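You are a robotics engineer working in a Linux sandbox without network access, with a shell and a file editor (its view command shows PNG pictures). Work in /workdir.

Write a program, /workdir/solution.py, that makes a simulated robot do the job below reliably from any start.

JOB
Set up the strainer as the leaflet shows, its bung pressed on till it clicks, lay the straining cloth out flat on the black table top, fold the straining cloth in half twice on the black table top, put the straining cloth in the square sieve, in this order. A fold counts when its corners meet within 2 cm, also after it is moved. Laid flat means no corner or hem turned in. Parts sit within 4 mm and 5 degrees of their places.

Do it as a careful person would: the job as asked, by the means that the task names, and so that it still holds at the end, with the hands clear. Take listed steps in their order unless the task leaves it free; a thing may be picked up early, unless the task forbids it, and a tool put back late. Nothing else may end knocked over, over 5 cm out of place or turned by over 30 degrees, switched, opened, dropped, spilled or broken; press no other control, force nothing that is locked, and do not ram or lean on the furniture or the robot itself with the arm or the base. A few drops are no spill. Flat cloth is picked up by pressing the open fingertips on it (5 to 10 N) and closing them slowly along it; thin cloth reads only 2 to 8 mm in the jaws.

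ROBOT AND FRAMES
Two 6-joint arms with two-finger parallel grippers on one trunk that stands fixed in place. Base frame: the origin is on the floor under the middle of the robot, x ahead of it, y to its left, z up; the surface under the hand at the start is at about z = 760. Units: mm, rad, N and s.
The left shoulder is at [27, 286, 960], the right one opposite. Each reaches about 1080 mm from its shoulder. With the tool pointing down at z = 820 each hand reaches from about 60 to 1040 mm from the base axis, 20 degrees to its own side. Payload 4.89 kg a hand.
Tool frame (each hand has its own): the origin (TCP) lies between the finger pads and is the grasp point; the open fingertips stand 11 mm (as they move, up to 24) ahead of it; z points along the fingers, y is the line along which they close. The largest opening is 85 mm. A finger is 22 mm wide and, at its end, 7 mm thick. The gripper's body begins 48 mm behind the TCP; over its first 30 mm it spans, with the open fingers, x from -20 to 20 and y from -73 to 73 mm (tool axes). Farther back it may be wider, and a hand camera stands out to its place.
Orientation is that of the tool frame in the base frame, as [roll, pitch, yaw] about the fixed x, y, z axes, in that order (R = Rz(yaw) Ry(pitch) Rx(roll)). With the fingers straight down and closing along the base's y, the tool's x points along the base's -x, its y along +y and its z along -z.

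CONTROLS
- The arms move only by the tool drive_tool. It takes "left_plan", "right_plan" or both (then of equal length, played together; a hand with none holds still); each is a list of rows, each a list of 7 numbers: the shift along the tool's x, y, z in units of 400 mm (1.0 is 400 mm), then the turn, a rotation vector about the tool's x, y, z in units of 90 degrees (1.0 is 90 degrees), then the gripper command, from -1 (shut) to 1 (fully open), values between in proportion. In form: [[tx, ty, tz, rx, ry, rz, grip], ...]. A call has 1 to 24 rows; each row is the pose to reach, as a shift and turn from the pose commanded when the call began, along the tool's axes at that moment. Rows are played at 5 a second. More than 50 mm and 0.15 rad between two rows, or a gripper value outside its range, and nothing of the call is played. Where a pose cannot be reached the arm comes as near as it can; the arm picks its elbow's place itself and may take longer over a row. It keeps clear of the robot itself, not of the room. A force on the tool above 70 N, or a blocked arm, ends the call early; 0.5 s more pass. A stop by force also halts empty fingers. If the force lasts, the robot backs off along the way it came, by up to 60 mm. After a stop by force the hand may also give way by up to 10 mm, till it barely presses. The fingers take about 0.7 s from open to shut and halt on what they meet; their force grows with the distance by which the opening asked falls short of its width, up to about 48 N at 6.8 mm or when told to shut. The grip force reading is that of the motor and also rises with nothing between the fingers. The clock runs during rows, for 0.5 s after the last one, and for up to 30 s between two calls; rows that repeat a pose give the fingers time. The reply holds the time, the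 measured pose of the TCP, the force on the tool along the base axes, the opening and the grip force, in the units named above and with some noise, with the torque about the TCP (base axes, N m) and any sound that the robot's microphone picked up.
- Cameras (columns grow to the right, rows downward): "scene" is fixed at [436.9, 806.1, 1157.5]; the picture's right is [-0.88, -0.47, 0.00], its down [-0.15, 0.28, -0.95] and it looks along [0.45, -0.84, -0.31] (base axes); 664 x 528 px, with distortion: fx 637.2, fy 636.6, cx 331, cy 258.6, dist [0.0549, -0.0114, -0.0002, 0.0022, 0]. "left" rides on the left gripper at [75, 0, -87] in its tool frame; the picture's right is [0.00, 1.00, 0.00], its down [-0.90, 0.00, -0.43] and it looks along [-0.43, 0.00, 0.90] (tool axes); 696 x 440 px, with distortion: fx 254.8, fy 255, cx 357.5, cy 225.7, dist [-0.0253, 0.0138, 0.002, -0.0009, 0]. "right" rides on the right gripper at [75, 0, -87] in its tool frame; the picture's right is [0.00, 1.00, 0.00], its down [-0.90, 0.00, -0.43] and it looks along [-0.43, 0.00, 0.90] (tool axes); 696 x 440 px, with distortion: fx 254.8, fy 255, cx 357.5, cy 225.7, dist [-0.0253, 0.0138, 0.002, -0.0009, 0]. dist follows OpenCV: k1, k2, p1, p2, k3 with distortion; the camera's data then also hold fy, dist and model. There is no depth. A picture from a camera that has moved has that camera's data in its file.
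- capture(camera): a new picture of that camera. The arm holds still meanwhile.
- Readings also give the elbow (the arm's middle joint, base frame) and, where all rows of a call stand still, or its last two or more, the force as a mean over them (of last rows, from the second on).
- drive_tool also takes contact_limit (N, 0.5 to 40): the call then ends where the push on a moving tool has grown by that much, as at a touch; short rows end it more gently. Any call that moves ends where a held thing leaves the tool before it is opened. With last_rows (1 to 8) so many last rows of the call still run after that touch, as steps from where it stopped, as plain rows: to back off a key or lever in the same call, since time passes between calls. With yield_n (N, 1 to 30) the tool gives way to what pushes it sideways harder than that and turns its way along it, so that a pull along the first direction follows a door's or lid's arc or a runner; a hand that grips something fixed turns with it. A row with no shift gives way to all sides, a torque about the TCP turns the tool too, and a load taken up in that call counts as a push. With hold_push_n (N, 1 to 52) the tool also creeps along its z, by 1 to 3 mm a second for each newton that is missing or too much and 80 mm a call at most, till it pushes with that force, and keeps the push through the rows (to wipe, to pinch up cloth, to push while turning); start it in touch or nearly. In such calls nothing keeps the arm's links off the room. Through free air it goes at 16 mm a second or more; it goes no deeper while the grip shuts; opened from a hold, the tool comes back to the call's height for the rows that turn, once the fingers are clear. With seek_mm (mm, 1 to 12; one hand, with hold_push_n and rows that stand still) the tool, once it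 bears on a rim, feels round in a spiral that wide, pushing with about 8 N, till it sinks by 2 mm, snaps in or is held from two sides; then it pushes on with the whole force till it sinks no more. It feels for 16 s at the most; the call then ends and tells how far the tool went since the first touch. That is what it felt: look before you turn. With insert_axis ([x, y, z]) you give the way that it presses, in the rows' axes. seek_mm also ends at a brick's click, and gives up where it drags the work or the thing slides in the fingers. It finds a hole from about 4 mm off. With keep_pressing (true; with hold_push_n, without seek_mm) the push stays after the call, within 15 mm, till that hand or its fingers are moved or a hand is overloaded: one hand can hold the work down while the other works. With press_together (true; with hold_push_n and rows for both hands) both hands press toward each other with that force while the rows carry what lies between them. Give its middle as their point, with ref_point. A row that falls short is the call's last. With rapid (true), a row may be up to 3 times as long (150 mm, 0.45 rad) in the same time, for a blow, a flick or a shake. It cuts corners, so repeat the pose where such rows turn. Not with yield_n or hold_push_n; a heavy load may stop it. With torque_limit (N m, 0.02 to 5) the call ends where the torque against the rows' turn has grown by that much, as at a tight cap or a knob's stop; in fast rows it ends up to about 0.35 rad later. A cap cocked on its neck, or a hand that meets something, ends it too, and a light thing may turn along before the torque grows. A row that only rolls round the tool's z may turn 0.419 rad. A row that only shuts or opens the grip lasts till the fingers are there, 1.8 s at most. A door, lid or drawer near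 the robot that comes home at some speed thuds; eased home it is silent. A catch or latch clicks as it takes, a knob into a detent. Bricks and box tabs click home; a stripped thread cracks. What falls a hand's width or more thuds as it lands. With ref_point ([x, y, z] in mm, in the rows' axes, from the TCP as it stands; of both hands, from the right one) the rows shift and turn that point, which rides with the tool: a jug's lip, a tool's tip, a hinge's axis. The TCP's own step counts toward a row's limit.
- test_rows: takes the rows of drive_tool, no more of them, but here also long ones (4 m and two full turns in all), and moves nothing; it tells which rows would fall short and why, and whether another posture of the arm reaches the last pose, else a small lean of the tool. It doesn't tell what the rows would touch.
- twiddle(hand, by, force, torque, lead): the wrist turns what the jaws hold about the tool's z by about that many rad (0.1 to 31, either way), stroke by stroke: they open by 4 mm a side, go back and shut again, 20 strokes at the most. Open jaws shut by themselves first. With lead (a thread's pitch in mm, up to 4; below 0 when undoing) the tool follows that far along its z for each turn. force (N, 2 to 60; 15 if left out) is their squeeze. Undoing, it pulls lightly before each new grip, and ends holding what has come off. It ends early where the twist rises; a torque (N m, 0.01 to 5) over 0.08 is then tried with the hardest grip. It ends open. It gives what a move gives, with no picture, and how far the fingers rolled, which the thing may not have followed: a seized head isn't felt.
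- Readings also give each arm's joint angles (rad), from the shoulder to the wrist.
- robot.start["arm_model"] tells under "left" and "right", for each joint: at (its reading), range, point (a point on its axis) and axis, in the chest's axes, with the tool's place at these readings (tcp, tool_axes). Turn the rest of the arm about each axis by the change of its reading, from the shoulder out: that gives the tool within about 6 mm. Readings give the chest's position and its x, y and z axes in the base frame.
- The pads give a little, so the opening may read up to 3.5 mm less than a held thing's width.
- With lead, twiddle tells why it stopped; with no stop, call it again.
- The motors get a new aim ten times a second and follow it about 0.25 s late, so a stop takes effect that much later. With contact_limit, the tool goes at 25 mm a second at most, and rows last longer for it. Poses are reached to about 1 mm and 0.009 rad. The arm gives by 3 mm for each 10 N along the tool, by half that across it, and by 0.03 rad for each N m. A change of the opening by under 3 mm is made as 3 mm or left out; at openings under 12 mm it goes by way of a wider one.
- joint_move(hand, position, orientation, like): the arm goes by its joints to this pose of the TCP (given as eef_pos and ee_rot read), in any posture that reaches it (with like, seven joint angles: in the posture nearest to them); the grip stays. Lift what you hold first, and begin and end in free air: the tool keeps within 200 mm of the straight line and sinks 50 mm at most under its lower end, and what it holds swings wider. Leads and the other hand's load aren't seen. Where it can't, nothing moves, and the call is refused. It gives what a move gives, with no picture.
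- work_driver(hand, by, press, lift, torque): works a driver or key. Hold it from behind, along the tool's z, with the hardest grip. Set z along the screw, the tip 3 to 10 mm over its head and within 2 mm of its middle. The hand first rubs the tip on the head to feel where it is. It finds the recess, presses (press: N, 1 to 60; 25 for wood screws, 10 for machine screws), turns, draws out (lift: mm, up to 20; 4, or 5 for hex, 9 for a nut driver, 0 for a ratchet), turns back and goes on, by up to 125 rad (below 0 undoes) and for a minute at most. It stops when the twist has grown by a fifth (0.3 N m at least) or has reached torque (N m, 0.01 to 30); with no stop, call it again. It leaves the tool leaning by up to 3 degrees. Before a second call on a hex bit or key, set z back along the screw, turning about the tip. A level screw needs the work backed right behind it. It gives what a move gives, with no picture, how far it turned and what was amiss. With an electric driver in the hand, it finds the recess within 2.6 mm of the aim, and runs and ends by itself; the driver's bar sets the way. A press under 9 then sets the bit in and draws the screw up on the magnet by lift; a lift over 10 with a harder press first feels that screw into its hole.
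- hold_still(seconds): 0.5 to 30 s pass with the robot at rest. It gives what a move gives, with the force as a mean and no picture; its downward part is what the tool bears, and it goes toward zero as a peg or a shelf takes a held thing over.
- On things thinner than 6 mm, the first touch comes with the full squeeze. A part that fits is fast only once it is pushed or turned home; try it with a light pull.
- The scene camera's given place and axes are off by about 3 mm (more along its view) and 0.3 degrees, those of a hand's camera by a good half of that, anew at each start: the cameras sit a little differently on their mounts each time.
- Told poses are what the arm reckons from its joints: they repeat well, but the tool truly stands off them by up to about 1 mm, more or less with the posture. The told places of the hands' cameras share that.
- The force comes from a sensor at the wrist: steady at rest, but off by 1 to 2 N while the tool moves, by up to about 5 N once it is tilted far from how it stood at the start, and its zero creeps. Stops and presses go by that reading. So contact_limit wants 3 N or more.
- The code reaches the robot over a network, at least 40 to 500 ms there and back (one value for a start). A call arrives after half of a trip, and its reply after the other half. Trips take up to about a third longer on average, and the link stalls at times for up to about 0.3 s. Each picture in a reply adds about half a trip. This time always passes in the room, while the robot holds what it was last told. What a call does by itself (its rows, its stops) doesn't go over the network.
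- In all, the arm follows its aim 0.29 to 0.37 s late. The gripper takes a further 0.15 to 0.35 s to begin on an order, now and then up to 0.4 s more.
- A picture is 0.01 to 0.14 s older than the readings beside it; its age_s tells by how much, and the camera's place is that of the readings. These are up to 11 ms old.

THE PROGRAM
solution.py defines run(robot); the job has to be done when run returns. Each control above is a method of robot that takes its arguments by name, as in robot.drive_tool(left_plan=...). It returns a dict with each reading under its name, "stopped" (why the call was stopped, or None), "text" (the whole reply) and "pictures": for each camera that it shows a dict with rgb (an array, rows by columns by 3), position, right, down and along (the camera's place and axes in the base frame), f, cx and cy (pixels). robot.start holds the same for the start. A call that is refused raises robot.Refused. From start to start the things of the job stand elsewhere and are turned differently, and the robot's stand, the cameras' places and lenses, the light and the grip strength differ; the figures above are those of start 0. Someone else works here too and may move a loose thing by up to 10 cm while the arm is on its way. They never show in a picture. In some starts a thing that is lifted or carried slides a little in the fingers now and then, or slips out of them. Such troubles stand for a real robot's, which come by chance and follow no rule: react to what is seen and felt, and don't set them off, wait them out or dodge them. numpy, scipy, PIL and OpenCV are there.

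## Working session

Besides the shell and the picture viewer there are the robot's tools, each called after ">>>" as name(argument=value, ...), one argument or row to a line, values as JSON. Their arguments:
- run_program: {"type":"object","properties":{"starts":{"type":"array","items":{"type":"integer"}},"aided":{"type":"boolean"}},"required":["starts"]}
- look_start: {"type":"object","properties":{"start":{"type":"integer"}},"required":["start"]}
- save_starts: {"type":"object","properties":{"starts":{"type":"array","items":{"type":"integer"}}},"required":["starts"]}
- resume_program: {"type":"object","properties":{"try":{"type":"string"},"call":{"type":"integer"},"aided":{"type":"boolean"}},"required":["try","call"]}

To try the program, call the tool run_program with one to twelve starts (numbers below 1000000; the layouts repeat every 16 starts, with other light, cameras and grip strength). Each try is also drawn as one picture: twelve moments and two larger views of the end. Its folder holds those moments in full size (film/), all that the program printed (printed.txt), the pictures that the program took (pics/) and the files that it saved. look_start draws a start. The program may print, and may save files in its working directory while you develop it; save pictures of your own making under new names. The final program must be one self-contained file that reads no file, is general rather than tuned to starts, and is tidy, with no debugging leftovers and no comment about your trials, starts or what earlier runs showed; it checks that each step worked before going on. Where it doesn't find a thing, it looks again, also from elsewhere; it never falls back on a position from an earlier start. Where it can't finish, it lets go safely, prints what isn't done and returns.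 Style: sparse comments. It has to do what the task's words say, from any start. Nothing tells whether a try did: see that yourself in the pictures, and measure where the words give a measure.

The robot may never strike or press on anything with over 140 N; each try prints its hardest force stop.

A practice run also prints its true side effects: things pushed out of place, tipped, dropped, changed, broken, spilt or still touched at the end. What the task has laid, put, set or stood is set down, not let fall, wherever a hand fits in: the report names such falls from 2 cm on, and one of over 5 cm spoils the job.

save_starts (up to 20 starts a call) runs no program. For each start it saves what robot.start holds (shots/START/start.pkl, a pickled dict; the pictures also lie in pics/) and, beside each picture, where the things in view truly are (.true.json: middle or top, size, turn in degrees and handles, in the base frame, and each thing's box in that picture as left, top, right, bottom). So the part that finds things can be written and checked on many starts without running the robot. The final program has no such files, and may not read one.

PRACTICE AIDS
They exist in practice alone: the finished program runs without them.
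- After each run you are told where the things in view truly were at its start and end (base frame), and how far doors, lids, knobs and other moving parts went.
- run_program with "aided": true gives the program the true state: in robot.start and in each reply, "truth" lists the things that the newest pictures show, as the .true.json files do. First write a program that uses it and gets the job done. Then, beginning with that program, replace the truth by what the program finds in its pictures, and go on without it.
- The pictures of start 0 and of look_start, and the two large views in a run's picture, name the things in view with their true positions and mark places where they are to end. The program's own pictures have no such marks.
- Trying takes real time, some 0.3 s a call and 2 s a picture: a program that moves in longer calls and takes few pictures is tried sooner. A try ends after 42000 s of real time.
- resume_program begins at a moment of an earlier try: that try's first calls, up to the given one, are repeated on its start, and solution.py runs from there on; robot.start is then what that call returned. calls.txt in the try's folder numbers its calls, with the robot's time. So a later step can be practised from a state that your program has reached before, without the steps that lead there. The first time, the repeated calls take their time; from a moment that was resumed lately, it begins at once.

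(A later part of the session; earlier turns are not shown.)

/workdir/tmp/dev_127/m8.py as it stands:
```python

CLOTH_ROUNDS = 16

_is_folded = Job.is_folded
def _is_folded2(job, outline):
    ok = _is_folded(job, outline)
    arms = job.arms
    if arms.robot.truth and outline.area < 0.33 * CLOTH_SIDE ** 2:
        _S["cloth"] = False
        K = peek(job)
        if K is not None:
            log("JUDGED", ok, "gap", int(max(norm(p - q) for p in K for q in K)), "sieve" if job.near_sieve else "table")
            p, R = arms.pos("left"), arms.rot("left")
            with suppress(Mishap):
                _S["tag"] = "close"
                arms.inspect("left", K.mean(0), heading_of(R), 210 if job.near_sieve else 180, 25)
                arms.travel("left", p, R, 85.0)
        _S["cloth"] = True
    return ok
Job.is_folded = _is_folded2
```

```bash
cd /workdir; cat dev/g_outline.py dev/y_run.py; cat dev/a_head.py
```

```text
# ---------------------------------------------------------------- the cloth in pictures

def fit_line(points):
    """A point on the line through points, and its direction from the first to the last."""
    middle = points.mean(0)
    d = np.linalg.svd(points - middle, full_matrices=False)[2][0]
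    return middle, d * np.sign(d @ (points[-1] - points[0]))


def cross(a, b):
    return a[..., 0] * b[..., 1] - a[..., 1] * b[..., 0]


def crossing(a, b):
    return a[0] + a[1] * cross(b[0] - a[0], b[1]) / (cross(a[1], b[1]) or 1e-9)


class Corner:
    """A point of the outline where it turns sharply, and how much it looks like one of the cloth's own corners."""

    def __init__(self, outline, index):
        self.index = index
        runs = [outline.stretch(index, index + s * 160) for s in (1, -1)]
        lines = [fit_line(run[3:20]) for run in runs]
        self.tip, self.blunt = outline.points[index], norm(crossing(*lines) - outline.points[index])
        if self.blunt < 12:
            self.tip = (self.tip + crossing(*lines)) / 2
        self.angle = np.degrees(np.arccos(np.clip(lines[0][1] @ lines[1][1], -1, 1)))
        self.hems = [at(d, 0) for _, d in lines]
        self.inward = unit(sum(self.hems))
        self.straight = []
        for run, (middle, d) in zip(runs, lines):
            off = np.abs(cross(run - middle, d)) - 0.08 * np.linalg.norm(run - self.tip, axis=1)
            self.straight.append(outline.SPACING * (3 + np.argmax(np.r_[off[3:] > 1.5, True])))
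        inside = self.tip + np.array([a * lines[0][1] + b * lines[1][1]
                                      for a in range(6, 50, 3) for b in range(6, 56 - a, 3)])
        inside = np.c_[inside, np.full(len(inside), TABLE + 2)]
        levels = [np.log(v.sample(v.grey, inside) + 10) for v in outline.views if v.sees(inside).all()]
        self.rough = np.mean([level.std() for level in levels]) if levels else 0.1
        self.quality = np.exp(-0.5 * ((self.angle - 90) / 16) ** 2 - max(self.blunt - 3, 0) / 8 - self.rough / 0.15)
        self.quality *= np.clip(min(self.straight) / 70, 0.4, 1)


class Outline:
    """The cloth's outline on a level, as evenly spaced points, anticlockwise."""

    SPACING = 2.0

    def __init__(self, views, grid, z, blob, unknown):
        self.views, self.grid, self.z = views, grid, z
        contour = max(cv2.findContours(blob.astype(np.uint8), cv2.RETR_EXTERNAL, cv2.CHAIN_APPROX_NONE)[0], key=len)
        points = ndimage.gaussian_filter1d(grid.place(contour[:, 0, ::-1]), 1.0, axis=0, mode="wrap")
        self.area = cross(points, np.roll(points, -1, 0)).sum() / 2
        points, self.area = points[::int(np.sign(self.area))], abs(self.area)
        way = np.r_[0, np.cumsum(np.linalg.norm(np.diff(points, axis=0), axis=1))]
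        self.points = np.stack([np.interp(np.arange(0, way[-1], self.SPACING), way, c) for c in points.T], 1)
        self.cut = grid.value(morph(unknown, cv2.MORPH_DILATE, 3), self.points, True)
        self.middle = (self.points.min(0) + self.points.max(0)) / 2

    @classmethod
    def find(cls, views, zones, masks, near, z=TABLE + 2):
        grid = Grid(near[:2] - 450, near[:2] + 450, 1.25)
        plane = grid.plane(z)
        seen = np.array([v.sample((zone & (v.clear > 0)).astype(np.uint8) * 255, plane) > 250 for v, zone in zip(views, zones)])
        hit = np.array([v.sample(mask.astype(np.uint8) * 255, plane) > 127 for v, mask in zip(views, masks)])
        found = blobs(morph((hit | ~seen).all(0) & seen.any(0), cv2.MORPH_OPEN, 1), 4000 / grid.step ** 2)
        return cls(views, grid, z, found[0], ~seen.any(0)) if found else None

    def stretch(self, first, last):
        return self.points[np.arange(first, last, 1 if last > first else -1) % len(self.points)]

    def sharpest(self, steps, degrees):
        """Where the outline, taken so many steps each way, bends most, with an inner angle under so many degrees."""
        ahead, behind = (np.roll(self.points, s * steps, 0) - self.points for s in (-1, 1))
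        inner = np.arctan2(cross(ahead, behind), (ahead * behind).sum(1)) % (2 * np.pi)
        return (inner == ndimage.minimum_filter1d(inner, max(2 * steps - 3, 5), mode="wrap")) & (inner < np.radians(degrees))

    def corners(self):
        return [Corner(self, i) for i in np.flatnonzero(self.sharpest(12, 145) & ~ndimage.maximum_filter1d(self.cut, 15, mode="wrap"))]

    def scatter(self, corner):
        """How far apart the layers' tips lie that show at a corner."""
        tips = self.points[self.sharpest(3, 156) & (np.linalg.norm(self.points - corner, axis=1) < 36)]
        return max((norm(a - b) for a in tips for b in tips), default=0.0)

    def hem(self, corner, sense):
        """The outline from a corner on, for as long as it runs without a kink."""
        run = self.stretch(corner.index, corner.index + sense * 165)
        heading = np.unwrap(np.arctan2(*(run[8:] - run[:-8]).T[::-1]))
        kink = np.abs(heading[8:] - heading[:-8]) > 0.5
        kink |= np.abs(heading[8:] - heading[4]) > 0.8
        kink[:6] = False
        return run[:10 + np.argmax(np.r_[kink, True])]

    def to_bulge(self, corner, rng):
        """The outline from a corner to a place that stands well out to one side of it."""
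        offsets = self.points - corner.tip
        score = np.abs(cross(offsets, unit(offsets.mean(0)))) + 25 * np.sign(cross(offsets, offsets.mean(0))) * rng.normal()
        score -= np.maximum(np.abs(np.linalg.norm(offsets, axis=1) - rng.uniform(170, 250)) - 30, 0)
        count = int(wrap(np.argmax(score) - corner.index, len(self.points)))
        return self.stretch(corner.index, corner.index + np.sign(count) * max(abs(count) + 13, 40))

    def steps(self, a, b):
        return int(wrap(b.index - a.index, len(self.points)))

    def between(self, a, b):
        """The outline's length between two corners, the shorter way round, and how far it strays from straight."""
        run = self.stretch(a.index, a.index + self.steps(a, b))
        return len(run) * self.SPACING, np.abs(cross(run - a.tip, unit(b.tip - a.tip))).max()

    def quad(self):
        """The four corners of the best quadrilateral, how far the outline misses each, and its worst stray."""
        box = cv2.boxPoints(cv2.minAreaRect(self.points.astype(np.float32)))
        box = box[np.argsort([bearing(c - box.mean(0)) for c in box])]
        ends = [int(np.argmax(self.points @ (unit(c - box[k - 1]) + unit(c - box[(k + 1) % 4])))) for k, c in enumerate(box)]
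        sides = [self.stretch(a, a + max((b - a) % len(self.points), 12)) for a, b in zip(ends, np.roll(ends, -1))]
        lines = [[fit_line(part) for part in (side[4:][:len(side) // 3 + 2], side[:-4][-len(side) // 3 - 2:])] for side in sides]
        corners = np.array([crossing(lines[k - 1][1], lines[k][0]) for k in range(4)])
        blunt = np.array([np.linalg.norm(self.points - c, axis=1).min() for c in corners])
        stray = max(np.abs(cross(side - corners[k], unit(corners[(k + 1) % 4] - corners[k]))).max() for k, side in enumerate(sides))
        return corners, blunt, stray

    def shadows(self, polygon):
        """The area of narrow shadows within a polygon, such as a flap casts."""
        inside, areas = morph(self.grid.polygon(polygon), cv2.MORPH_ERODE, 10) > 0, []
        for view in self.views:
            grey = cv2.GaussianBlur(view.sample(view.grey.astype(np.float32), self.grid.plane(self.z)), (0, 0), 1.0)
            areas.append((inside & (grey < 0.85 * cv2.morphologyEx(grey, cv2.MORPH_CLOSE, disc(8)))).sum() * self.grid.step ** 2)
        return min(areas)


def side_lengths(corners):
    return np.linalg.norm(np.roll(corners, -1, 0) - corners, axis=1)


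def run(robot):
    job = Job(robot)
    steps = [("press the bung on", job.do_bung), ("seat the bars", job.do_bars), ("seat the sieve", job.do_sieve),
             ("spread the cloth, fold it twice and put it in the sieve", job.do_cloth)]
    try:
        while steps:
            steps[0][1]()
            del steps[0]
    except GiveUp as trouble:
        print(f"Stopped: {trouble}. Not done: {'; '.join(name for name, _ in steps)}.")
        job.recover()
    else:
        print("The job is done.")
"""Sets up the strainer, then spreads the straining cloth, folds it twice and puts it in the sieve."""
import itertools
from contextlib import suppress
from dataclasses import dataclass

import cv2
import numpy as np
from scipy import fft, ndimage
from scipy.optimize import least_squares
from scipy.spatial.transform import Rotation

TABLE, TABLE_DEPTH = 760.0, 800.0
HANDS = ("left", "right")
OTHER = {"left": "right", "right": "left"}
UP = np.array([0.0, 0.0, 1.0])
ARM_GAP, BODY_CLEAR, LINK_RADIUS = 30.0, 272.0, 45.0
CAMERA_AT = np.array([75.0, 0.0, -87.0])
CAMERA_AXES = np.array([[0.0, 1.0, 0.0], [-0.9026, 0.0, -0.4305], [-0.4305, 0.0, 0.9026]])

PAN_SIDE, PAN_HEIGHT = 221.0, 60.0
NOTCHES, NOTCH_FLOOR = (-70.0, 0.0, 70.0), 38.0
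NIPPLE_TOP = 19.0
BAR_LENGTH, BAR_WIDTH, BAR_HEIGHT, HEAD_WIDTH = 241.0, 11.0, 10.5, 20.0
SIEVE_SIDE, SIEVE_HEIGHT, SIEVE_WALL, SIEVE_BITE = 208.0, 36.0, 4.0, 20.0
CLOTH_SIDE, CLOTH_HEAP, CLOTH_ROUNDS = 312.0, 75.0, 40
PLEAT, TWO_LAYERS, LAYER = 1.05, 1.4, 0.15
GRIP_IN, HEM_OUT, SKEW = 22.0, 143.0, 0.35
RAISED = np.array([20.0, 8.0, 57.0])
STRAINER = ("sieve", "pan", "walls", "heads")
BUNG_SIZE, BUNG_SEAT = 24.0, 18.5
BOARD_HEIGHT, RAIL_HEIGHT = 8.0, 16.0
BAR_ON_RAILS = TABLE + RAIL_HEIGHT + BAR_HEIGHT / 2


class GiveUp(Exception):
    """The job can't go on."""


class Mishap(Exception):
    """A step went wrong; it may be tried again after a new look."""


class PanMoved(Mishap):
    pass


class Slipped(Mishap):
    pass


# ---------------------------------------------------------------- geometry

def wrap(a, period=2 * np.pi):
    return (a + period / 2) % period - period / 2


def unit(v):
    return np.asarray(v, float) / max(np.linalg.norm(v), 1e-9)


def norm(v):
    return float(np.linalg.norm(v))


def bearing(v):
    return float(np.arctan2(v[1], v[0]))


def toward(a):
    return np.array([np.cos(a), np.sin(a), 0.0])


def at(xy, z):
    return np.array([xy[0], xy[1], z], float)


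def turn(rotvec):
    return Rotation.from_rotvec(rotvec).as_matrix()


def down(heading=0.0, lean=0.0, roll=0.0):
    """Fingers down with the camera behind them as seen along the heading.

    lean points the fingers along the heading, roll points them to its left."""
    return turn(UP * heading) @ turn([roll, 0, 0]) @ turn([0, -lean, 0]) @ np.diag([-1.0, 1.0, -1.0])


def heading_of(R):
    return bearing(R[:, 1]) - np.pi / 2


def tip_length(opening):
    return float(np.interp(opening, [0, 20, 40, 60, 85], [24.2, 24.2, 22.7, 19.0, 11.0]))


def square(centre, yaw, side, other=None):
    half = np.array([[1, 1], [-1, 1], [-1, -1], [1, -1]]) * [side / 2, (other or side) / 2]
    return np.asarray(centre, float)[:2] + half @ turn(UP * yaw)[:2, :2].T


def box_corners(x, y, z):
    return np.array([[a, b, c] for a in x for b in y for c in z], float)
```

```bash
cd /workdir; sed -n 1,420p dev/f_strainer.py
```

```text
# ---------------------------------------------------------------- the job

class Bench:
    """Finding things, and the grasps that all parts share."""

    def __init__(self, robot):
        self.table = Table()
        self.arms = Arms(robot, self.table)
        self.pan = self.sieve = self.sighting = self.lead = None
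        self.pan_lost, self.first_views = False, []

    def overview(self, shift=0.0):
        views = []
        for x, lean in ((400.0, -0.1), (690.0, 0.0)):
            self.arms.move_all({h: [(at(self.arms.pos(h), max(self.arms.pos(h)[2], TABLE + 300)),),
                                    ([x + shift, y + shift, TABLE + 440], down(0, lean), 85.0)]
                                for h, y in zip(HANDS, (260, -210))}, 48.0)
            views += [self.arms.look(h) for h in HANDS]
        return views

    def survey(self):
        table = self.table
        for shift in (0.0, 60.0, -50.0):
            views = self.overview(shift)
            pan = search_pan(views)
            if pan is not None and table.find_top(views) and table.find_board(views) and table.find_leaflet(views):
                break
        else:
            raise Mishap("the table, the pan, the board or the leaflet can't be seen")
        self.set_pan(pan)
        table.trim_top()
        self.note_loose_things(views)
        self.first_views = views
        self.calibrate_on_pan()
        return True

    def note_loose_things(self, views):
        table = self.table
        sieve = search_sieve(views, table.grid)
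        if sieve is not None:
            self.mark_sieve(sieve)
        cloth = table.cloth_in(views)
        if cloth is not None:
            table.things["cloth"] = morph(cloth, cv2.MORPH_DILATE, 1), CLOTH_HEAP

    def set_pan(self, pose):
        self.pan = pose
        grid = self.table.grid
        outer, inner = (grid.polygon(square(pose, pose[2], PAN_SIDE + extra)) for extra in (2, -12))
        self.table.things.update(pan=(outer, PAN_HEIGHT), walls=(outer & ~inner, PAN_HEIGHT))

    def mark_sieve(self, pose):
        self.table.mark("sieve", square(pose, pose[3], SIEVE_SIDE + 2), pose[2] - TABLE + 2)

    def pan_point(self, x=0.0, y=0.0, z=0.0):
        return at(self.pan, TABLE) + turn(UP * self.pan[2]) @ [x, y, z]

    def calibrate_on_pan(self):
        """Measures the pan from several sides, and with it how the left camera sits on its hand."""
        arms = self.arms
        for _ in range(3):
            rim = self.pan_point(z=PAN_HEIGHT)
            radial = bearing(rim - arms.base["left"])
            views = [arms.inspect("left", rim, radial + h, height, ahead)
                     for h, height, ahead in ((0.1, 300, 50), (1.6, 250, 30), (-1.3, 260, 30), (-1.3, 170, 40))]
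            pose, mount, share = fit_outline(views, [v.grey for v in views], pan_outline, self.pan, [20, 20, 0.2], 2,
                                             (9, 4, 2.5, 2), arms.mount["left"])
            notches = notch_evidence(views, pose)
            log("pan", pose, mount, share, notches)
            if share > 0.8 and abs(notches) > 1.5:
                pose[2] = wrap(pose[2] + (notches < 0) * np.pi / 2, np.pi)
                arms.mount["left"] = mount
                return self.set_pan(pose)
            self.search_for_pan()
        raise Mishap("the pan can't be made out")

    def search_for_pan(self):
        pose = search_pan(self.overview(np.random.uniform(-40, 40)))
        if pose is not None:
            self.set_pan(pose)

    def recheck_pan(self, view):
        """Follows small shifts of the pan; a large one is a mishap."""
        for reaches in ((4, 2.5, 2), (14, 7, 3, 2)):
            pose, _, share = fit_outline([view], [view.grey], pan_outline, self.pan, [3, 3, 0.03], 2, reaches)
            if share > 0.7:
                break
        log("recheck", pose - self.pan, share)
        if share < 0.55:
            raise PanMoved("the pan isn't where it was")
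        self.set_pan(pose)

    def best_pose(self, hand, options, opening, without):
        """Of (position, rotation, merit) the best one that the hand reaches without touching anything else."""
        arms, points = self.arms, gripper_points(opening)
        maps = [self.table.heights(without, margin) for margin in (0, 6, 15)]
        best = None
        for p, R, merit, *rest in options:
            slack = min(arms.slack(hand, p, R), arms.slack(hand, p + UP * 110, R))
            clear = [arms.clearance(p, R, points, heights) > -1.5 for heights in maps]
            score = merit + min(slack, 40) / 40 + 3 * clear[0] + sum(clear)
            hard = arms.clearance(p, R, points, self.table.heights(without + ("cloth",))) if not clear[0] else 0
            if slack > 0 and hard > -1.5 and (best is None or score > best[0]):
                best = score, p, R, *rest
        return None if best is None else best[1:]

    def grasp(self, hand, p, R, opening, shut, widths, still_there=None):
        """Goes down to p with the fingers open, shuts them, and checks that they hold something of that width."""
        arms = self.arms
        arms.travel(hand, p + UP * 32, R, opening)
        if still_there and not still_there(arms.look(hand)):
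            raise Mishap("it has been moved")
        touched = arms.move(hand, p, R, step=5.0, contact_limit=6)
        if touched and arms.pos(hand)[2] > p[2] + 6:
            arms.move(hand, p + UP * 50)
            raise Mishap("the fingers met something on the way down")
        if touched:
            arms.move(hand, arms.pos(hand) + UP * 0.8)
        arms.jaws(hand, shut)
        if not widths[0] < arms.width(hand) < widths[1]:
            arms.jaws(hand, opening)
            arms.move(hand, p + UP * 50)
            raise Mishap("the fingers didn't get hold of it")

    def let_go(self, hand, opening, rise=45.0):
        arms = self.arms
        arms.jaws(hand, opening)
        arms.load[hand] = np.zeros((0, 3))
        arms.move(hand, arms.pos(hand) - arms.rot(hand)[:, 2] * rise, step=20.0)

    def set_down(self, hand, p, R, opening):
        """Lowers what the hand holds till it stands, about at the pose p, and lets go."""
        arms = self.arms
        arms.travel(hand, p + UP * 14, R, step=32.0)
        arms.move(hand, p - UP * 8, R, step=4.0, contact_limit=4)
        self.let_go(hand, opening)

    def free_spot(self, size, yaws, without=(), near=(480.0, 0.0), hands=HANDS):
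        """The place and yaw for a rectangle on the bare table, within the hands' reach and near a given place."""
        grid, room = self.table.grid, self.table.room(without).astype(np.float32)
        reach = np.max([np.linalg.norm(grid.xy - self.arms.base[h][:2], axis=2) for h in hands], axis=0)
        cost = 0.03 * np.linalg.norm(grid.xy - near[:2], axis=2)
        cost += np.maximum(reach - 760, 0) + np.maximum(340 - grid.xy[..., 0], 0)
        half = norm(size) / 2 + grid.step
        window = Grid((-half, -half), (half, half), grid.step)
        best = None
        for k, yaw in enumerate(yaws):
            kernel = window.polygon(square((0, 0), yaw, *size)).astype(np.uint8)
            taken = cv2.filter2D((room == 0).astype(np.float32), -1, kernel / kernel.sum())
            score = np.minimum(cv2.erode(room, kernel), 30) - 300 * taken - cost - 0.5 * k
            cell = np.unravel_index(np.argmax(score), grid.shape)
            if best is None or score[cell] > best[0]:
                best = score[cell], grid.place(cell), yaw
        return best[1:]

    def recover(self):
        """After a mishap: sets down whatever a hand still holds, and lifts both hands clear."""
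        arms = self.arms
        arms.rest()
        for hand in HANDS:
            try:
                if len(arms.load[hand]):
                    self.lead = arms.pos(hand) + arms.rot(hand) @ arms.load[hand].mean(0)
                if len(arms.load[hand]) and arms.width(hand) > 0.6 and arms.asked[hand] < arms.width(hand):
                    p, R = arms.pos(hand), arms.rot(hand)
                    load = arms.load[hand] @ R.T
                    middle, size, angle = cv2.minAreaRect(load[:, :2].astype(np.float32))
                    spot, _ = self.free_spot(np.array(size) + 60, [np.radians(angle)], near=p, hands=(hand,))
                    self.set_down(hand, at(spot - middle, TABLE - load[:, 2].min()), R, arms.width(hand) + 16)
                    self.lead = spot
            except Mishap as mishap:
                print("while setting down:", mishap)
            arms.load[hand] = np.zeros((0, 3))
            try:
                if arms.asked[hand] < 14:
                    arms.jaws(hand, arms.width(hand) + 14)
                arms.move(hand, at(arms.pos(hand), max(arms.pos(hand)[2], TABLE + 150)), step=25.0)
            except Mishap as mishap:
                print("while lifting clear:", mishap)
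                with suppress(Mishap):
                    arms.move(hand, arms.pos(hand) + UP * 40, down(heading_of(arms.rot(hand))), step=10.0)
        arms.part()

    def persist(self, what, step, tries):
        """Repeats a step till it reports that its work is done. A picture in which no shape can be fitted is a mishap, too."""
        for _ in range(tries):
            try:
                if self.pan_lost:
                    self.search_for_pan()
                    self.calibrate_on_pan()
                    self.pan_lost = False
                if step():
                    return
            except (Mishap, ValueError, IndexError, cv2.error) as mishap:
                print(f"{what}: {mishap}")
                self.pan_lost |= isinstance(mishap, PanMoved)
                self.recover()
                self.sighting = None
        raise GiveUp(f"no success with {what}")


class Strainer(Bench):
    """The leaflet's steps: bung, bars, sieve."""

    def __init__(self, robot):
        super().__init__(robot)
        self.filled, self.misses, self.strays = set(), [], []
        self.pressed = False

    def look_round(self):
        views = self.overview(np.random.uniform(-40, 40))
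        self.note_loose_things(views)
        return views

    def nearer_hand(self, p, reach=860):
        return "left" if norm((p[:3] - self.arms.base["left"])[:2]) < reach or p[1] > -60 else "right"

    # ------------------------------------------------------------ bung

    def measure_bung(self, hand, near):
        """The bung's middle, the direction of its closed end, and a picture from above."""
        radial = bearing(near - self.arms.base[hand])
        views = [self.arms.inspect(hand, near, radial, 230, 100)]
        outline = red_blob(views[0], near)
        if outline is not None:
            near = views[0].on_plane(outline.mean(0), near[2])
        views.append(self.arms.inspect(hand, near, radial, 180, 0))
        found = fit_bung(views, near) or fit_bung(views[1:], near)
        if found is None:
            raise Mishap("the bung isn't where it was")
        centre, axis = found
        if centre[2] < TABLE + BUNG_SIZE / 2 + 5 and not self.table.grid.value(self.table.things["pan"][0], centre)[0]:
            centre = views[1].on_plane(views[1].project(centre), TABLE + BUNG_SIZE / 2)
        view = views[1]
        if axis[2] < 0.5:
            view = self.arms.inspect(hand, centre, radial + wrap(bearing(axis) - radial, np.pi), 160, 110)
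            axis = axis * np.sign(axis @ (view.pos - centre))
        return centre, -axis if shows_hole(view, centre, axis) else axis, views[1]

    def take_bung(self, hand, centre, view, frames, bite):
        """Grips the bung in the best of some (rotation, merit), keeping the fingertips off the cloth."""
        arms, options = self.arms, []
        light = np.log(whiteness(view) + 20)
        for R, merit in frames:
            p = centre - R[:, 2] * (tip_length(BUNG_SIZE) - bite)
            feet = box_corners(np.linspace(-13, 13, 7), (-27, -22, -18, -15, 15, 18, 22, 27), (0,))
            feet = at(centre, TABLE + 6) + feet @ turn(UP * heading_of(R)).T
            swing = abs(wrap(heading_of(R) - heading_of(arms.rot(hand))))
            options.append((p, R, merit - 0.1 * swing - 12 * view.sample(light, feet).mean()))
        pose = self.best_pose(hand, options, 36, ("bung", "pan", "cloth"))
        if pose is None:
            return None
        self.grasp(hand, *pose, 36, 17, (19.5, 26))
        p, R = arms.pos(hand), arms.rot(hand)
        held = R.T @ (centre - p) * [1, 0, 1]
        arms.load[hand] = held + box_corners((-12, 12), (-12, 12), (-12, 12)) @ R
        arms.move(hand, p + UP * 25, step=12.0)
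        return held

    def put_bung_down(self, hand, held, frames):
        place = at(self.free_spot(np.array([90.0, 90.0]), [0.0])[0], TABLE + BUNG_SIZE / 2)
        options = []
        for swing in np.radians(np.arange(-180, 180, 15)):
            for R in (turn(UP * swing) @ R for R in frames):
                options.append((place - R @ held, R, -0.2 * abs(wrap(heading_of(R) - heading_of(self.arms.rot(hand))))))
        pose = self.best_pose(hand, options, 36, ())
        if pose is None:
            raise Mishap("no way to set the bung down")
        self.set_down(hand, *pose, 44)
        return place

    def turn_bung(self, hand, centre, axis, view):
        """Gives a bung that isn't upright a quarter turn, or else brings it to where there is room for that."""
        lying = abs(axis[2]) < 0.5
        headings = bearing(axis) + np.array([0, np.pi]) if lying else np.radians(np.arange(-180, 180, 20))
        frames = [(down(h, lean), 0.0) for h in headings for lean in (0.58, -0.99)
                  if not lying or lean * (toward(h) @ axis) < 0]
        held = self.take_bung(hand, centre, view, frames, 2.0)
        if held is not None:
            R = self.arms.rot(hand)
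            return self.put_bung_down(hand, held, [turn(unit(np.cross(UP, R[:, 2])) * np.pi / 2) @ R])
        held = self.take_bung(hand, centre, view, [(down(h, lean), -abs(lean)) for h in headings for lean in (0, 0.3, -0.3)], 5.0)
        if held is None:
            raise Mishap("no way to reach the bung")
        return self.put_bung_down(hand, held, [self.arms.rot(hand)])

    def press_bung(self, held):
        """Sets the held bung on the nipple and pushes till it clicks."""
        arms = self.arms
        grip = arms.rot("left")
        nipple = self.pan_point(z=NIPPLE_TOP + BUNG_SIZE / 2)
        options = []
        for swing in np.radians(np.arange(-180, 180, 15)):
            R = turn(UP * swing) @ grip
            options.append((nipple - R @ held, R, -0.2 * abs(wrap(heading_of(R) - bearing(nipple - arms.base["left"])))))
        pose = self.best_pose("left", options, 40, ("pan",))
        if pose is None:
            raise Mishap("no way to reach the nipple")
        p, R = pose
        arms.travel("left", p + UP * 130, R, step=36.0)
        self.recheck_pan(arms.look("left"))
        p = self.pan_point(z=NIPPLE_TOP + BUNG_SIZE / 2) - R @ held
        arms.move("left", p + UP * 8, R, step=30.0)
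        arms.settle("left", p + UP * 8, R)
        arms.sounds = ""
        arms.move("left", p - UP * 16, R, step=3.0, contact_limit=6)
        log("touch", arms.pos("left") - p, arms.force("left"))
        arms.load["left"] = np.zeros((0, 3))
        for force in (20, 33, 45):
            if not self.clicked():
                seek = {"seek_mm": 4} if arms.pos("left")[2] > p[2] - 3 else {}
                arms.play({"left": [(arms.pos("left"), arms.rot("left"), 0.0)] * 8},
                          hold_push_n=force, insert_axis=(R.T @ -UP).tolist(), **seek)
        log("pushed", arms.pos("left") - p, arms.force("left"))
        self.let_go("left", 40, 70)

    def clicked(self):
        return "snap" in self.arms.sounds or "click" in self.arms.sounds

    def push_bung_home(self, centre):
        """Presses on the bung's top with the shut fingertips."""
        arms = self.arms
        top = centre + UP * (BUNG_SIZE / 2 + tip_length(0))
        options = [(top, down(h), -abs(wrap(h - heading_of(arms.rot("left"))))) for h in np.radians(np.arange(0, 360, 15))]
        pose = self.best_pose("left", options, 0, ("pan",))
        if pose is None:
            raise Mishap("no way to reach the nipple")
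        arms.travel("left", top + UP * 60, pose[1], 0.0)
        arms.move("left", top + UP * 6, pose[1], step=25.0)
        arms.settle("left", top + UP * 6, pose[1])
        arms.move("left", top - UP * 8, pose[1], step=3.0, contact_limit=6)
        for force in (20, 36, 52):
            arms.play({"left": [(arms.pos("left"), arms.rot("left"), 0.0)] * 8}, hold_push_n=force)
        log("pressed", arms.pos("left") - top, arms.force("left"))
        arms.move("left", top + UP * 60, step=20.0)

    def fit_bung_step(self):
        if self.sighting is None:
            self.sighting = search_bung(self.look_round(), self.table.grid)
            if self.sighting is None:
                return False
        near, self.sighting = self.sighting, None
        hand = self.nearer_hand(near)
        centre, axis, view = self.measure_bung(hand, near)
        log("bung", centre, axis, centre - self.pan_point())
        if axis[2] < 0.5:
            self.sighting = self.turn_bung(hand, centre, axis, view)
            return False
        if norm((centre - self.pan_point())[:2]) < 100:
            self.recheck_pan(view)
        if norm((centre - self.pan_point())[:2]) < 5:
            if centre[2] < TABLE + BUNG_SEAT + 4 and (self.clicked() or self.pressed):
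                return True
            self.push_bung_home(centre)
            self.pressed = True
        else:
            frames = [(down(h, lean), -2 * lean) for h in np.radians(np.arange(-180, 180, 15)) for lean in (0, 0.15, 0.3)]
            held = self.take_bung(hand, centre, view, frames, 2.0)
            if held is None:
                raise Mishap("no way to reach the bung")
            if hand == "right":
                self.sighting = self.put_bung_down(hand, held, [self.arms.rot(hand)])
                return False
            self.press_bung(held)
        self.sighting = self.pan_point(z=BUNG_SEAT)
        return False

    # ------------------------------------------------------------ bars

    def seat(self, notch):
        return self.pan_point(0, NOTCHES[notch], NOTCH_FLOOR + BAR_HEIGHT / 2)

    def loose_bars(self, view, z, near=None):
        """The bars in a picture that aren't in their notches."""
        table = self.table
        window = () if near is None else (near[:2] - 280, near[:2] + 280)
        return [b for b in search_bars(view, z, *window)
                if table.grid.value(table.top & (table.leaflet == 0), b)[0]
                and all(norm(view.on_plane(view.project(b[:3]), self.seat(n)[2]) - self.seat(n)) > 25 for n in self.filled)]

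    def find_bar(self):
        """A loose bar: where one was last lost, else on the rails, else anywhere."""
        arms, table = self.arms, self.table
        board = table.grid.xy[table.things["board"][0]]
        places = [(board[board[:, 0] < board[:, 0].min() + 200].mean(0), "right", BAR_ON_RAILS)]
        if self.lead is not None:
            places.insert(0, (self.lead, self.nearer_hand(at(self.lead, TABLE)), TABLE + 12))
        self.lead = None
        for place, hand, z in places:
            view = arms.inspect(hand, at(place, z), bearing(at(place, z) - arms.base[hand]) * (z < BAR_ON_RAILS), 340, 70)
            bars = [b for b in self.loose_bars(view, z, place) if not self.missed(b) and bar_clarity(view, b) > 0.25]
            if bars:
                return min(bars, key=lambda b: b[0] if z == BAR_ON_RAILS else norm(b[:2] - place[:2]))
        self.filled = self.seated_bars()
        if len(self.filled) == 3:
            return None
        bars = [(bar_clarity(v, b) - self.missed(b), b) for v in self.look_round()
                for z in (TABLE + 12, TABLE + 50) for b in self.loose_bars(v, z)]
        return max(bars, key=lambda b: b[0])[1] if bars else None

    def missed(self, bar):
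        return sum(norm(bar[:2] - miss[:2]) < 25 for miss in self.misses)

    def measure_bar(self, hand, near):
        """A bar's pose, seen from its side and from above, and whether it lies flat. Other bars go on the map."""
        arms = self.arms
        radial = bearing(near[:3] - arms.base[hand])
        across = radial + wrap(near[3] + np.pi / 2 - radial, np.pi)
        levels = (near[2], TABLE + 8, TABLE + 38, TABLE + 66)
        views = [arms.inspect(hand, near[:3], across, 215, 100)]
        found = next((bars for bars in (self.loose_bars(views[0], z, near) for z in levels) if bars), None)
        if found is None:
            self.misses.append(near)
            raise Mishap("the bar isn't where it was")
        first, *others = sorted(found, key=lambda b: norm(b[:2] - near[:2]))
        across = radial + wrap(first[3] + np.pi / 2 - radial, np.pi)
        views.append(arms.inspect(hand, first[:3], across, 190, 0))

        def starts():
```

```bash
cd /workdir; sed -n 420,744p dev/f_strainer.py; cat tmp/sv.py
```

```text
        def starts():
            yield first
            for z in levels:
                for second in self.loose_bars(views[1], z, first):
                    if abs(wrap(second[3] - first[3], np.pi)) < 0.4 and norm(second[:2] - first[:2]) < 70:
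                        yield from (bar_from_ends(views, [first, second]) + [0, 0, 0, 0, k] for k in (0, 0.12, -0.12))

        pose, share = first, 0.0
        for start in starts():
            fit = fit_outline(views, [whiteness(v) for v in views], bar_outline, start, [20, 20, 15, 0.2, 0.2], 3, (12, 6, 3, 2))
            if fit[2] > share and TABLE < fit[0][2] < TABLE + 100:
                pose, _, share = fit
            if share > 0.88:
                break
        log("bar", pose, share)
        if share < 0.45 or share < 0.8 and bar_clarity(views[0], pose) < 0.15:
            self.misses.append(near)
            raise Mishap("the bar can't be made out")
        if hand == "right" and share > 0.9 and not arms.mount[hand].any() and abs(pose[2] - BAR_ON_RAILS) < 8:
            pose = self.calibrate_on_bar(views, pose, across)
        self.note_bars(others, pose)
        return pose, share > 0.88 and abs(pose[4]) < 0.05

    def note_bars(self, seen, replaced=None):
        """Puts loose bars on the map, in place of those that were noted near a pose."""
        self.strays = [b for b in self.strays if replaced is None or norm(b[:2] - replaced[:2]) > 130] + list(seen)
        taken = [self.table.grid.polygon(square(b, b[3], BAR_LENGTH, BAR_WIDTH)) for b in self.strays]
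        height = max([b[2] - TABLE + BAR_HEIGHT / 2 for b in self.strays], default=0.0)
        self.table.things["bars"] = np.any(taken + [np.zeros_like(self.table.top)], axis=0), height

    def calibrate_on_bar(self, views, pose, across):
        """A bar on its rails lies at a known height, which tells how the right camera sits on its hand."""
        radial = bearing(pose[:3] - self.arms.base["right"])
        views = views + [self.arms.inspect("right", pose[:3], across + 1.5 * np.sign(radial - across + 1e-6), 240, 60)]
        start = np.r_[pose[:2], BAR_ON_RAILS, pose[3], 0]
        fitted, mount, share = fit_outline(views, [whiteness(v) for v in views], bar_outline, start,
                                           [20, 20, 0.3, 0.2, 0.002], 3, (9, 4, 2.5, 2), np.zeros(6))
        log("calibrated", fitted, mount * [1, 1, 1, 1000, 1000, 1000], share)
        if share < 0.85:
            return pose
        self.arms.mount["right"] = mount
        return fitted

    def bar_grips(self, pose):
        """Tool poses on a bar: best a little off its middle, so that the camera sees the nearer head."""
        for flip in (0, np.pi):
            frame = bar_frame(pose) @ turn(UP * flip)
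            for lean, roll in ((0, 0), (0.15, 0), (0, 0.35), (0, -0.35)):
                R = frame @ down(0, lean, roll)
                z = tip_length(BAR_WIDTH) * np.cos(lean) + 11 * np.sin(lean) - BAR_HEIGHT / 2 + 1.2 + 14 * abs(roll)
                for x in (30, 55, 85):
                    p = pose[:3] + frame @ [-x - z * np.tan(lean), -z * np.tan(roll), z]
                    yield p, R, -0.06 * x - 4 * lean - 15 * abs(roll), down(0, lean).T, x < 60 and roll == 0

    def take_bar(self, hand, pose, flat):
        """The held bar's middle and axes in the tool's frame, and whether that grip will do for the notches."""
        grip = (self.best_pose(hand, self.bar_grips(pose), 28, ("board", "pan"))
                or self.best_pose(hand, self.bar_grips(pose), 20, ("board", "pan", "bars")))
        if grip is None:
            self.misses.append(pose)
            raise Mishap("no way to reach the bar")
        p, R, frame, neat = grip
        if flat:
            self.grasp(hand, p, R, 28, 0, (7, 13), lambda view: self.bar_fit(view, pose)[1] > 0.5)
        else:
            self.grasp(hand, p + R[:, 2] * 3, R, 32, 0, (7, 17))
        centre = self.arms.rot(hand).T @ (pose[:3] - self.arms.pos(hand)) * [1, 0, 1]
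        self.arms.load[hand] = centre + box_corners(np.linspace(-121, 121, 13), (-10, 10), (-6, 5)) @ frame.T
        self.arms.move(hand, self.arms.pos(hand) + UP * 30, step=15.0)
        return centre, frame, neat and flat

    def bar_fit(self, view, pose):
        """Fits a bar that lies under the camera, starting from where its near head shows."""
        axis = bar_frame(pose)[:, 0] * np.sign(bar_frame(pose)[:, 0] @ view.tool[:, 0])
        xs = BAR_LENGTH / 2 + np.arange(-26, 26.0)
        line = pose[:3] + np.outer(xs, axis) + UP * BAR_HEIGHT / 2
        level = np.log(view.sample(whiteness(view), line) + 20)
        fall = (level[:-3] - level[3:]) * view.sees(line)[3:]
        if fall.max() < 0.15:
            return pose, 0.0
        start = np.r_[pose[:3] + axis * (xs[np.argmax(fall)] + 1.5 - BAR_LENGTH / 2), pose[3:]]
        pose, _, share = fit_outline([view], [whiteness(view)], bar_outline, start, [4, 4, 3, 0.02, 0.05], 3, (12, 6, 3, 2))
        return pose, share

    def bar_in_hand(self, view, centre, frame):
        """The held bar's middle and axes in the tool's frame, as the picture shows them."""
        p, R = self.arms.pos("left"), self.arms.rot("left")
        axis = R @ frame[:, 0]
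        start = np.r_[p + R @ centre, bearing(axis), -np.arcsin(axis[2])]
        pose, share = self.bar_fit(view, start)
        log("in hand", R.T @ (pose[:3] - p) - centre, np.degrees(pose[3:] - start[3:]), share)
        if share < 0.55:
            raise Mishap("the bar has slid in the fingers")
        return R.T @ (pose[:3] - p), R.T @ bar_frame(pose)

    def insert_bar(self, notch, centre, frame):
        """Slides the bar sideways on the rim under a light push till it sinks into its notches."""
        arms = self.arms

        def tool_pose(flip):
            target = turn(UP * (self.pan[2] + flip))
            R = target @ frame.T
            return self.seat(notch) - R @ centre, R, target

        def ease(flip):
            p, R, _ = tool_pose(flip)
            slack = min(arms.slack("left", p, R), arms.slack("left", p + UP * 130, R))
            return min(slack, 40) - 4 * abs(wrap(heading_of(R) - heading_of(arms.rot("left"))))

        flip, rim = max((0, np.pi), key=ease), PAN_HEIGHT - NOTCH_FLOOR
        p, R, _ = tool_pose(flip)
        arms.travel("left", p + UP * 110, R, step=36.0)
        for along, sweep in ((0, 0), (0, 1.6), (0, -2.6), (1.5, 2.6), (-1.5, -2.6), (0, 4)):
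            view = arms.look("left")
            self.recheck_pan(view)
            centre, frame = self.bar_in_hand(view, centre, frame)
            p, R, axes = tool_pose(flip)
            if sweep:
                arms.move("left", p + axes @ [along, 0, rim + 3], R, step=10.0)
                aside = sweep * np.interp(np.arange(24), [0, 3, 8, 18, 23], [0, 0.1, 1, -1, 0])
                arms.play({"left": [(p + axes @ [along, y, rim + 3], R, 0.0) for y in aside]},
                          hold_push_n=3, insert_axis=(R.T @ -UP).tolist())
                log("insert", along, sweep, axes.T @ (arms.pos("left") - p), arms.force("left"), arms.torque("left"))
                if arms.pos("left")[2] < p[2] + rim - 2:
                    arms.move("left", at(arms.pos("left"), p[2] - 4), step=3.0, contact_limit=7)
                log("  down", axes.T @ (arms.pos("left") - p), arms.force("left"), arms.torque("left"))
                if arms.pos("left")[2] < p[2] + 5:
                    return self.let_go("left", 22, 50)
            arms.move("left", p + UP * (rim + 14), R, step=25.0)
        raise Mishap("the bar doesn't go into its notches")

    def seated_bars(self):
        """Which notches hold a bar, going by two pictures of the pan."""
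        radial = bearing(self.pan_point() - self.arms.base["left"])
        across = radial + wrap(self.pan[2] + np.pi / 2 - radial, np.pi)
        views = [self.arms.inspect("left", self.pan_point(z=PAN_HEIGHT), across, 260, ahead) for ahead in (100, 10)]
        self.recheck_pan(views[1])
        seated = set()
        for notch in range(3):
            start = np.r_[self.seat(notch), self.pan[2], 0]
            pose, _, share = fit_outline(views, [whiteness(v) for v in views], bar_outline, start,
                                         [3, 3, 5, 0.02, 0.05], 3, (4, 2.5, 2))
            log("seated?", notch, pose - start, share)
            if share > 0.55 and norm(pose[:3] - start[:3]) < 4.5 and abs(pose[4]) < 0.03:
                seated.add(notch)
        return seated

    def fit_bars_step(self):
        arms = self.arms
        if len(self.filled) == 3:
            self.filled = self.seated_bars()
            return len(self.filled) == 3
        near, self.sighting = self.find_bar() if self.sighting is None else self.sighting, None
        if near is None:
            return False
        hand = self.nearer_hand(near, 800)
        self.lead = near
        centre, frame, neat = self.take_bar(hand, *self.measure_bar(hand, near))
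        if hand == "left" and neat:
            notch = min(set(range(3)) - self.filled)
            self.insert_bar(notch, centre, frame)
            self.filled.add(notch)
            self.lead = None
            return False
        side = np.sign(wrap(bearing(arms.rot(hand) @ frame[:, 0])))
        spot, yaw = self.free_spot(np.array([BAR_LENGTH, 70]), side * np.radians([90, 70, 110, 45, 20]))
        # Let go aslant, a bar that may be on its side comes to lie flat.
        R = turn(UP * yaw) @ turn([0 if neat else -0.7 * side, 0, 0]) @ frame.T
        self.set_down(hand, at(spot, TABLE + (BAR_HEIGHT / 2 if neat else 16)) - R @ centre, R, 28 if neat else 19)
        self.sighting = np.r_[spot, TABLE + BAR_HEIGHT / 2, yaw, 0]
        self.note_bars([self.sighting])
        return False

    # ------------------------------------------------------------ sieve

    def measure_sieve(self, hand, near):
        arms = self.arms
        radial = bearing(near[:3] - arms.base[hand])
        views = [arms.inspect(hand, near[:3], radial, 300, 90)]
        found = search_sieve(views, self.table.grid)
        if found is None:
            raise Mishap("the sieve isn't where it was")
        pixel = views[0].project(found[:3] - UP * 12)
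        starts = [np.r_[views[0].on_plane(pixel, z - 18) + UP * 18, found[3:]] for z in (near[2], TABLE + 40, TABLE + 62, TABLE + 85)]
        views.append(arms.inspect(hand, starts[0][:3], radial + 0.8, 240, 10))
        images, spread = [greenness(v) for v in views], [20, 20, 15, 0.2, 0.1, 0.1]
        pose, _, share = max((fit_outline(views, images, sieve_outline, start, spread, 2, (16, 8, 4, 2.5)) for start in [near] + starts),
                             key=lambda fit: fit[2])
        log("sieve", pose, share)
        if share < 0.6:
            raise Mishap("the sieve can't be made out")
        self.mark_sieve(pose)
        return pose

    def recheck_covered_pan(self):
        """With the sieve in it, two of the pan's walls show from over the corner between them."""
        corner = min(square(self.pan, self.pan[2], PAN_SIDE + 30), key=lambda q: norm(q - self.arms.base["left"][:2]))
        _S["tag"] = "covered"
        view = self.arms.inspect("left", at(corner, TABLE + PAN_HEIGHT), bearing(self.pan[:2] - corner), 260, 0)
        points, outward = pan_outline(self.pan)
        shown = ((view.pos - points) * outward).sum(1) > -40
        pose, _, share = fit_outline([view], [whiteness(view)], lambda pose, _: [part[shown] for part in pan_outline(pose)],
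                                     self.pan, [4, 4, 0.03], 2, (6, 4, 2.5, 2))
        log("covered", pose, pose - self.pan, share)
        if share > 0.6:
            self.set_pan(pose)

    def sieve_grips(self, pose):
        """Tool poses on the middle of each wall, with the sieve's axes seen from that wall."""
        for wall in range(4):
            frame = sieve_frame(pose) @ turn(UP * wall * np.pi / 2)
            for heading in (np.pi / 2, -np.pi / 2):
                p = pose[:3] + frame @ [SIEVE_SIDE / 2 - SIEVE_WALL / 2, 0, tip_length(0) - SIEVE_BITE]
                yield p, frame @ down(heading), frame

    def take_sieve(self, hand, pose):
        """Grips the wall from which the sieve can be brought to its next place."""
        options = []
        self.relay = self.free_spot(np.full(2, SIEVE_SIDE + 10), np.radians([0, 15, -15, 30, -30, 45]), ("sieve",))
        for p, R, frame in self.sieve_grips(pose):
            held = R.T @ (pose[:3] - p), R.T @ frame
            ahead = self.sieve_target(hand, *held)
            if ahead is not None:
                swing = abs(wrap(heading_of(R) - heading_of(ahead[1])))
                options.append((p, R, ahead[2] - 0.15 * swing + (p[2] - pose[2]) / 20, held))
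        grip = self.best_pose(hand, options, 30, ("sieve", "board", "pan", "walls"))
        if grip is None:
            return None
        p, R, (centre, frame) = grip

        def still_there(view):
            *_, share = fit_outline([view], [greenness(view)], sieve_outline, pose, [3, 3, 3, 0.02, 0.02, 0.02], 2, (9, 4, 2.5))
            log("still", now - pose, share)
            return share > 0.7

        self.grasp(hand, p, R, 30, 0, (0.4, 8), still_there)
        centre = centre + R.T @ (p - self.arms.pos(hand)) * [1, 0, 1]
        edge = np.linspace(-105, 105, 8)
        self.arms.load[hand] = centre + box_corners(edge, edge, (-SIEVE_HEIGHT - 6, 0)) @ frame.T
        del self.table.things["sieve"]
        self.arms.move(hand, self.arms.pos(hand) + UP * 35, step=12.0)
        return centre, frame

    def sieve_target(self, hand, centre, frame):
        """The best tool pose, and its merit, for setting the sieve down: in the pan, or where the left hand gets at it."""
        arms = self.arms
        if hand == "left":
            place, yaw = self.pan_point(z=NOTCH_FLOOR + BAR_HEIGHT + SIEVE_HEIGHT), self.pan[2]
        else:
            place, yaw = at(self.relay[0], TABLE + SIEVE_HEIGHT), self.relay[1]
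        heights, points = self.table.heights(("pan", "walls", "sieve", "cloth"), 12), gripper_points(30)
        options = []
        for k in range(4):
            R = turn(UP * (yaw + k * np.pi / 2)) @ frame.T
            p = place - R @ centre
            slack = min(arms.slack(hand, p, R), arms.slack(hand, p + UP * 110, R))
            if slack > 0 and arms.clearance(p, R, points, heights) > 0:
                options.append((p, R, min(slack, 60) / 60 - norm((p - arms.base[hand])[:2]) / 1000))
        return max(options, key=lambda o: o[2]) if options else None

    def insert_sieve(self, centre, frame):
        """Lowers the sieve where it goes deepest: it may have sagged in the fingers."""
        arms = self.arms
        p, R, _ = self.sieve_target("left", centre, frame)
        arms.travel("left", p + UP * 60 + unit(at(R @ centre, 0)) * 36, R, step=30.0)
        view = arms.look("left")
        view.clear[morph(view.tint(1) > 0.09, cv2.MORPH_DILATE, 6)] = 0
        self.recheck_pan(view)
        p, R, _ = self.sieve_target("left", centre, frame)
        above = PAN_HEIGHT - NOTCH_FLOOR - BAR_HEIGHT + 22

        def lower(nudge):
            q = p + R @ [*nudge, 0]
            arms.move_all({"left": [(at(arms.pos("left"), max(arms.pos("left")[2], p[2] + above)),), (q + UP * above, R)]}, 20.0)
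            arms.move("left", q - UP * 4, R, step=3.0, contact_limit=5)
            log("insert", nudge, arms.pos("left") - q, arms.force("left"), arms.torque("left"))
            return arms.pos("left")[2] - p[2]

        stops = {}
        for nudge in ((0, 0), (4, 0), (-4, 0), (0, 4), (0, -4)):
            stops[nudge] = lower(nudge)
            if stops[nudge] < 4:
                break
        else:
            lower(min(stops, key=lambda nudge: stops[nudge] + 0.5 * norm(nudge)))
        self.let_go("left", 18, 50)

    def fit_sieve_step(self):
        if self.sighting is None:
            self.sighting = search_sieve(self.look_round(), self.table.grid)
            if self.sighting is None:
                return False
        near, self.sighting = self.sighting, None
        hand = self.nearer_hand(near, 800)
        pose = self.measure_sieve(hand, near)
        place = self.pan_point(z=NOTCH_FLOOR + BAR_HEIGHT + SIEVE_HEIGHT)
        log("sieve off", pose[:3] - place, np.degrees(wrap(pose[3] - self.pan[2], np.pi / 2)))
        if norm(pose[:2] - place[:2]) < 3.0 and abs(pose[2] - place[2]) < 3.5 and norm(pose[4:6]) < 0.025:
            self.sieve = pose
            return True
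        held = self.take_sieve(hand, pose)
        if held is None:
            raise Mishap("no way to reach the sieve")
        if hand == "left":
            self.insert_sieve(*held)
            self.sighting = np.r_[place, self.pan[2], 0, 0]
        else:
            p, R, _ = self.sieve_target(hand, *held)
            self.set_down(hand, p, R, 30)
            self.sighting = np.r_[p + R @ held[0], self.relay[1], 0, 0]
        self.mark_sieve(self.sighting)
        return False

    def do_bung(self):
        self.persist("the survey", self.survey, 3)
        self.sighting = search_bung(self.first_views, self.table.grid)
        self.persist("the bung", self.fit_bung_step, 12)

    def do_bars(self):
        self.persist("the bars", self.fit_bars_step, 26)
        self.table.things.pop("bars", None)

    def do_sieve(self):
        self.sighting = search_sieve(self.first_views, self.table.grid)
        self.persist("the sieve", self.fit_sieve_step, 14)
from t import *
import sys, json; sys.path.insert(0,'.')
from seq import files
T={1008:([819,322,91],[[746,248,818],[751,247,815],[757,249,815],[756,249,814]]),1009:([667,468,-51],[[566,483,814],[578,496,819],[568,478,818],[567,477,817]]),1011:([807,311,170],[[734,249,815],[724,272,815],[731,249,821],[731,247,816]]),1013:([740,355,-43],[[646,344,815],[644,341,814],[644,347,813],[645,348,816]]),1014:([734,388,-95],[[664,461,815],[678,468,815],[660,461,819],[659,460,819]]),1015:([602,342,-81],[[526,404,814],[524,398,814],[527,399,814],[527,391,813]]),1016:([559,419,94],[[488,493,818],[486,492,813],[483,490,814],[486,488,815]]),1017:([709,381,-94],[[648,459,823],[649,464,814],[661,469,814],[662,457,823]]),1019:([615,437,-71],[[533,474,814],[537,476,814],[529,467,819],[531,468,830]])}
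cases=[]
for s,(sv,K) in T.items():
    f=files(f'129_start{s}')[-1]; j=json.load(open(f[:-4]+'.json')); j['rgb']=cv2.imread(f)[...,::-1].copy()
    cases.append((str(s),View(j,85.0,np.zeros(6)),np.r_[sv[:2],845,np.radians(sv[2]),0,0],np.array(K,float)))
for d in sorted(glob.glob('/workdir/runs/12[67]_start*')):
    r=Run(d)
    for k,m in enumerate(r.meta):
        if m.get('tag') in('sieve','close'):
            v=r[k+1];t=cloth_truth(v)
            sv=[x for x in v.truth if x['name']=='square sieve']
            if t is None or not sv or t['centre'][2]<800: continue
            sv=sv[0]; c=sv.get('centre',sv.get('middle',sv.get('top')))
            yaw=[x for kk,x in sv.items() if 'turn' in kk or 'yaw' in kk][0]
            cases.append((d.split('start')[-1]+m['tag'][0],v,np.r_[c[:2],845,np.radians(yaw),0,0],np.array(t['own_corners'])))
def gap(K): return max(norm(p-q) for p in K for q in K)
```

```bash
cd /workdir; grep -n -B6 -A10 '"close"' dev/z_dev.py dev/m8.py | head -60; ls -t tmp/*.py | head; sed -n 1,200p dev/b_view.py | grep -n "def " ; grep -n -A32 "def eye_pose" dev/e_arms.py
```

```text
dev/m8.py-9-        _S["cloth"] = False
dev/m8.py-10-        K = peek(job)
dev/m8.py-11-        if K is not None:
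dev/m8.py-12-            log("JUDGED", ok, "gap", int(max(norm(p - q) for p in K for q in K)), "sieve" if job.near_sieve else "table")
dev/m8.py-13-            p, R = arms.pos("left"), arms.rot("left")
dev/m8.py-14-            with suppress(Mishap):
dev/m8.py:15:                _S["tag"] = "close"
dev/m8.py-16-                arms.inspect("left", K.mean(0), heading_of(R), 210 if job.near_sieve else 180, 25)
dev/m8.py-17-                arms.travel("left", p, R, 85.0)
dev/m8.py-18-        _S["cloth"] = True
dev/m8.py-19-    return ok
dev/m8.py-20-Job.is_folded = _is_folded2
tmp/ed.py
tmp/sv.py
tmp/solution_129.py
tmp/k4.py
tmp/k3.py
tmp/k6.py
tmp/k5.py
tmp/x_115.py
tmp/sol_115.py
tmp/sol_114.py
7:    def __init__(self, pic, opening=None, mount=None):
25:    def remount(self, mount):
30:    def hide(self, points, margin=9):
35:    def hide_gripper(self, opening):
48:    def white_balance(self):
59:    def project(self, points):
70:    def rays(self, px):
76:    def on_plane(self, px, z):
80:    def pick(self, image, px):
86:    def sample(self, image, points):
89:    def sees(self, points):
92:    def tint(self, channel):
101:    def __init__(self, low, high, step):
106:    def plane(self, z):
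109:    def cell(self, xy):
112:    def place(self, cell):
115:    def value(self, image, xy, outside=0):
119:    def polygon(self, corners):
125:def blobs(mask, least):
132:def disc(radius):
136:def morph(mask, how, radius):
140:def find_edges(view, image, points, outward, reach):
162:def fit_outline(views, images, outline, start, spread, least, reaches, mount=None):
172:    def misses(x):
180:    def cost(x):
242:    def eye_pose(self, hand, target, heading, height, ahead, lean=0.0):
243-        """A pose with the camera so far over and behind the target, or as near to that as is safe."""
244-        heights, points = self.table.heights(margin=12), gripper_points(85)
245-        inward = unit(at(self.base[hand] - target, 0))
246-        for back in np.arange(0, 260, 15.0):
247-            R = down(heading, lean)
248-            p = target + UP * height - toward(heading) * ahead + inward * back - R @ CAMERA_AT
249-            if self.slack(hand, p, R) > 0 and self.clearance(p, R, points, heights) > 25:
250-                return p, R
251-        return None
252-
253-    def inspect(self, hand, target, heading, height, ahead, opening=85.0):
254-        for change in (0, 0.5, -0.5, 1.0, -1.0, np.pi):
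255-            pose = self.eye_pose(hand, np.asarray(target, float)[:3], heading + change, height, ahead)
256-            if pose is not None:
257-                self.travel(hand, *pose, opening)
258-                return self.look(hand)
259-        raise Mishap(f"the {hand} hand can't look there")
260-
```

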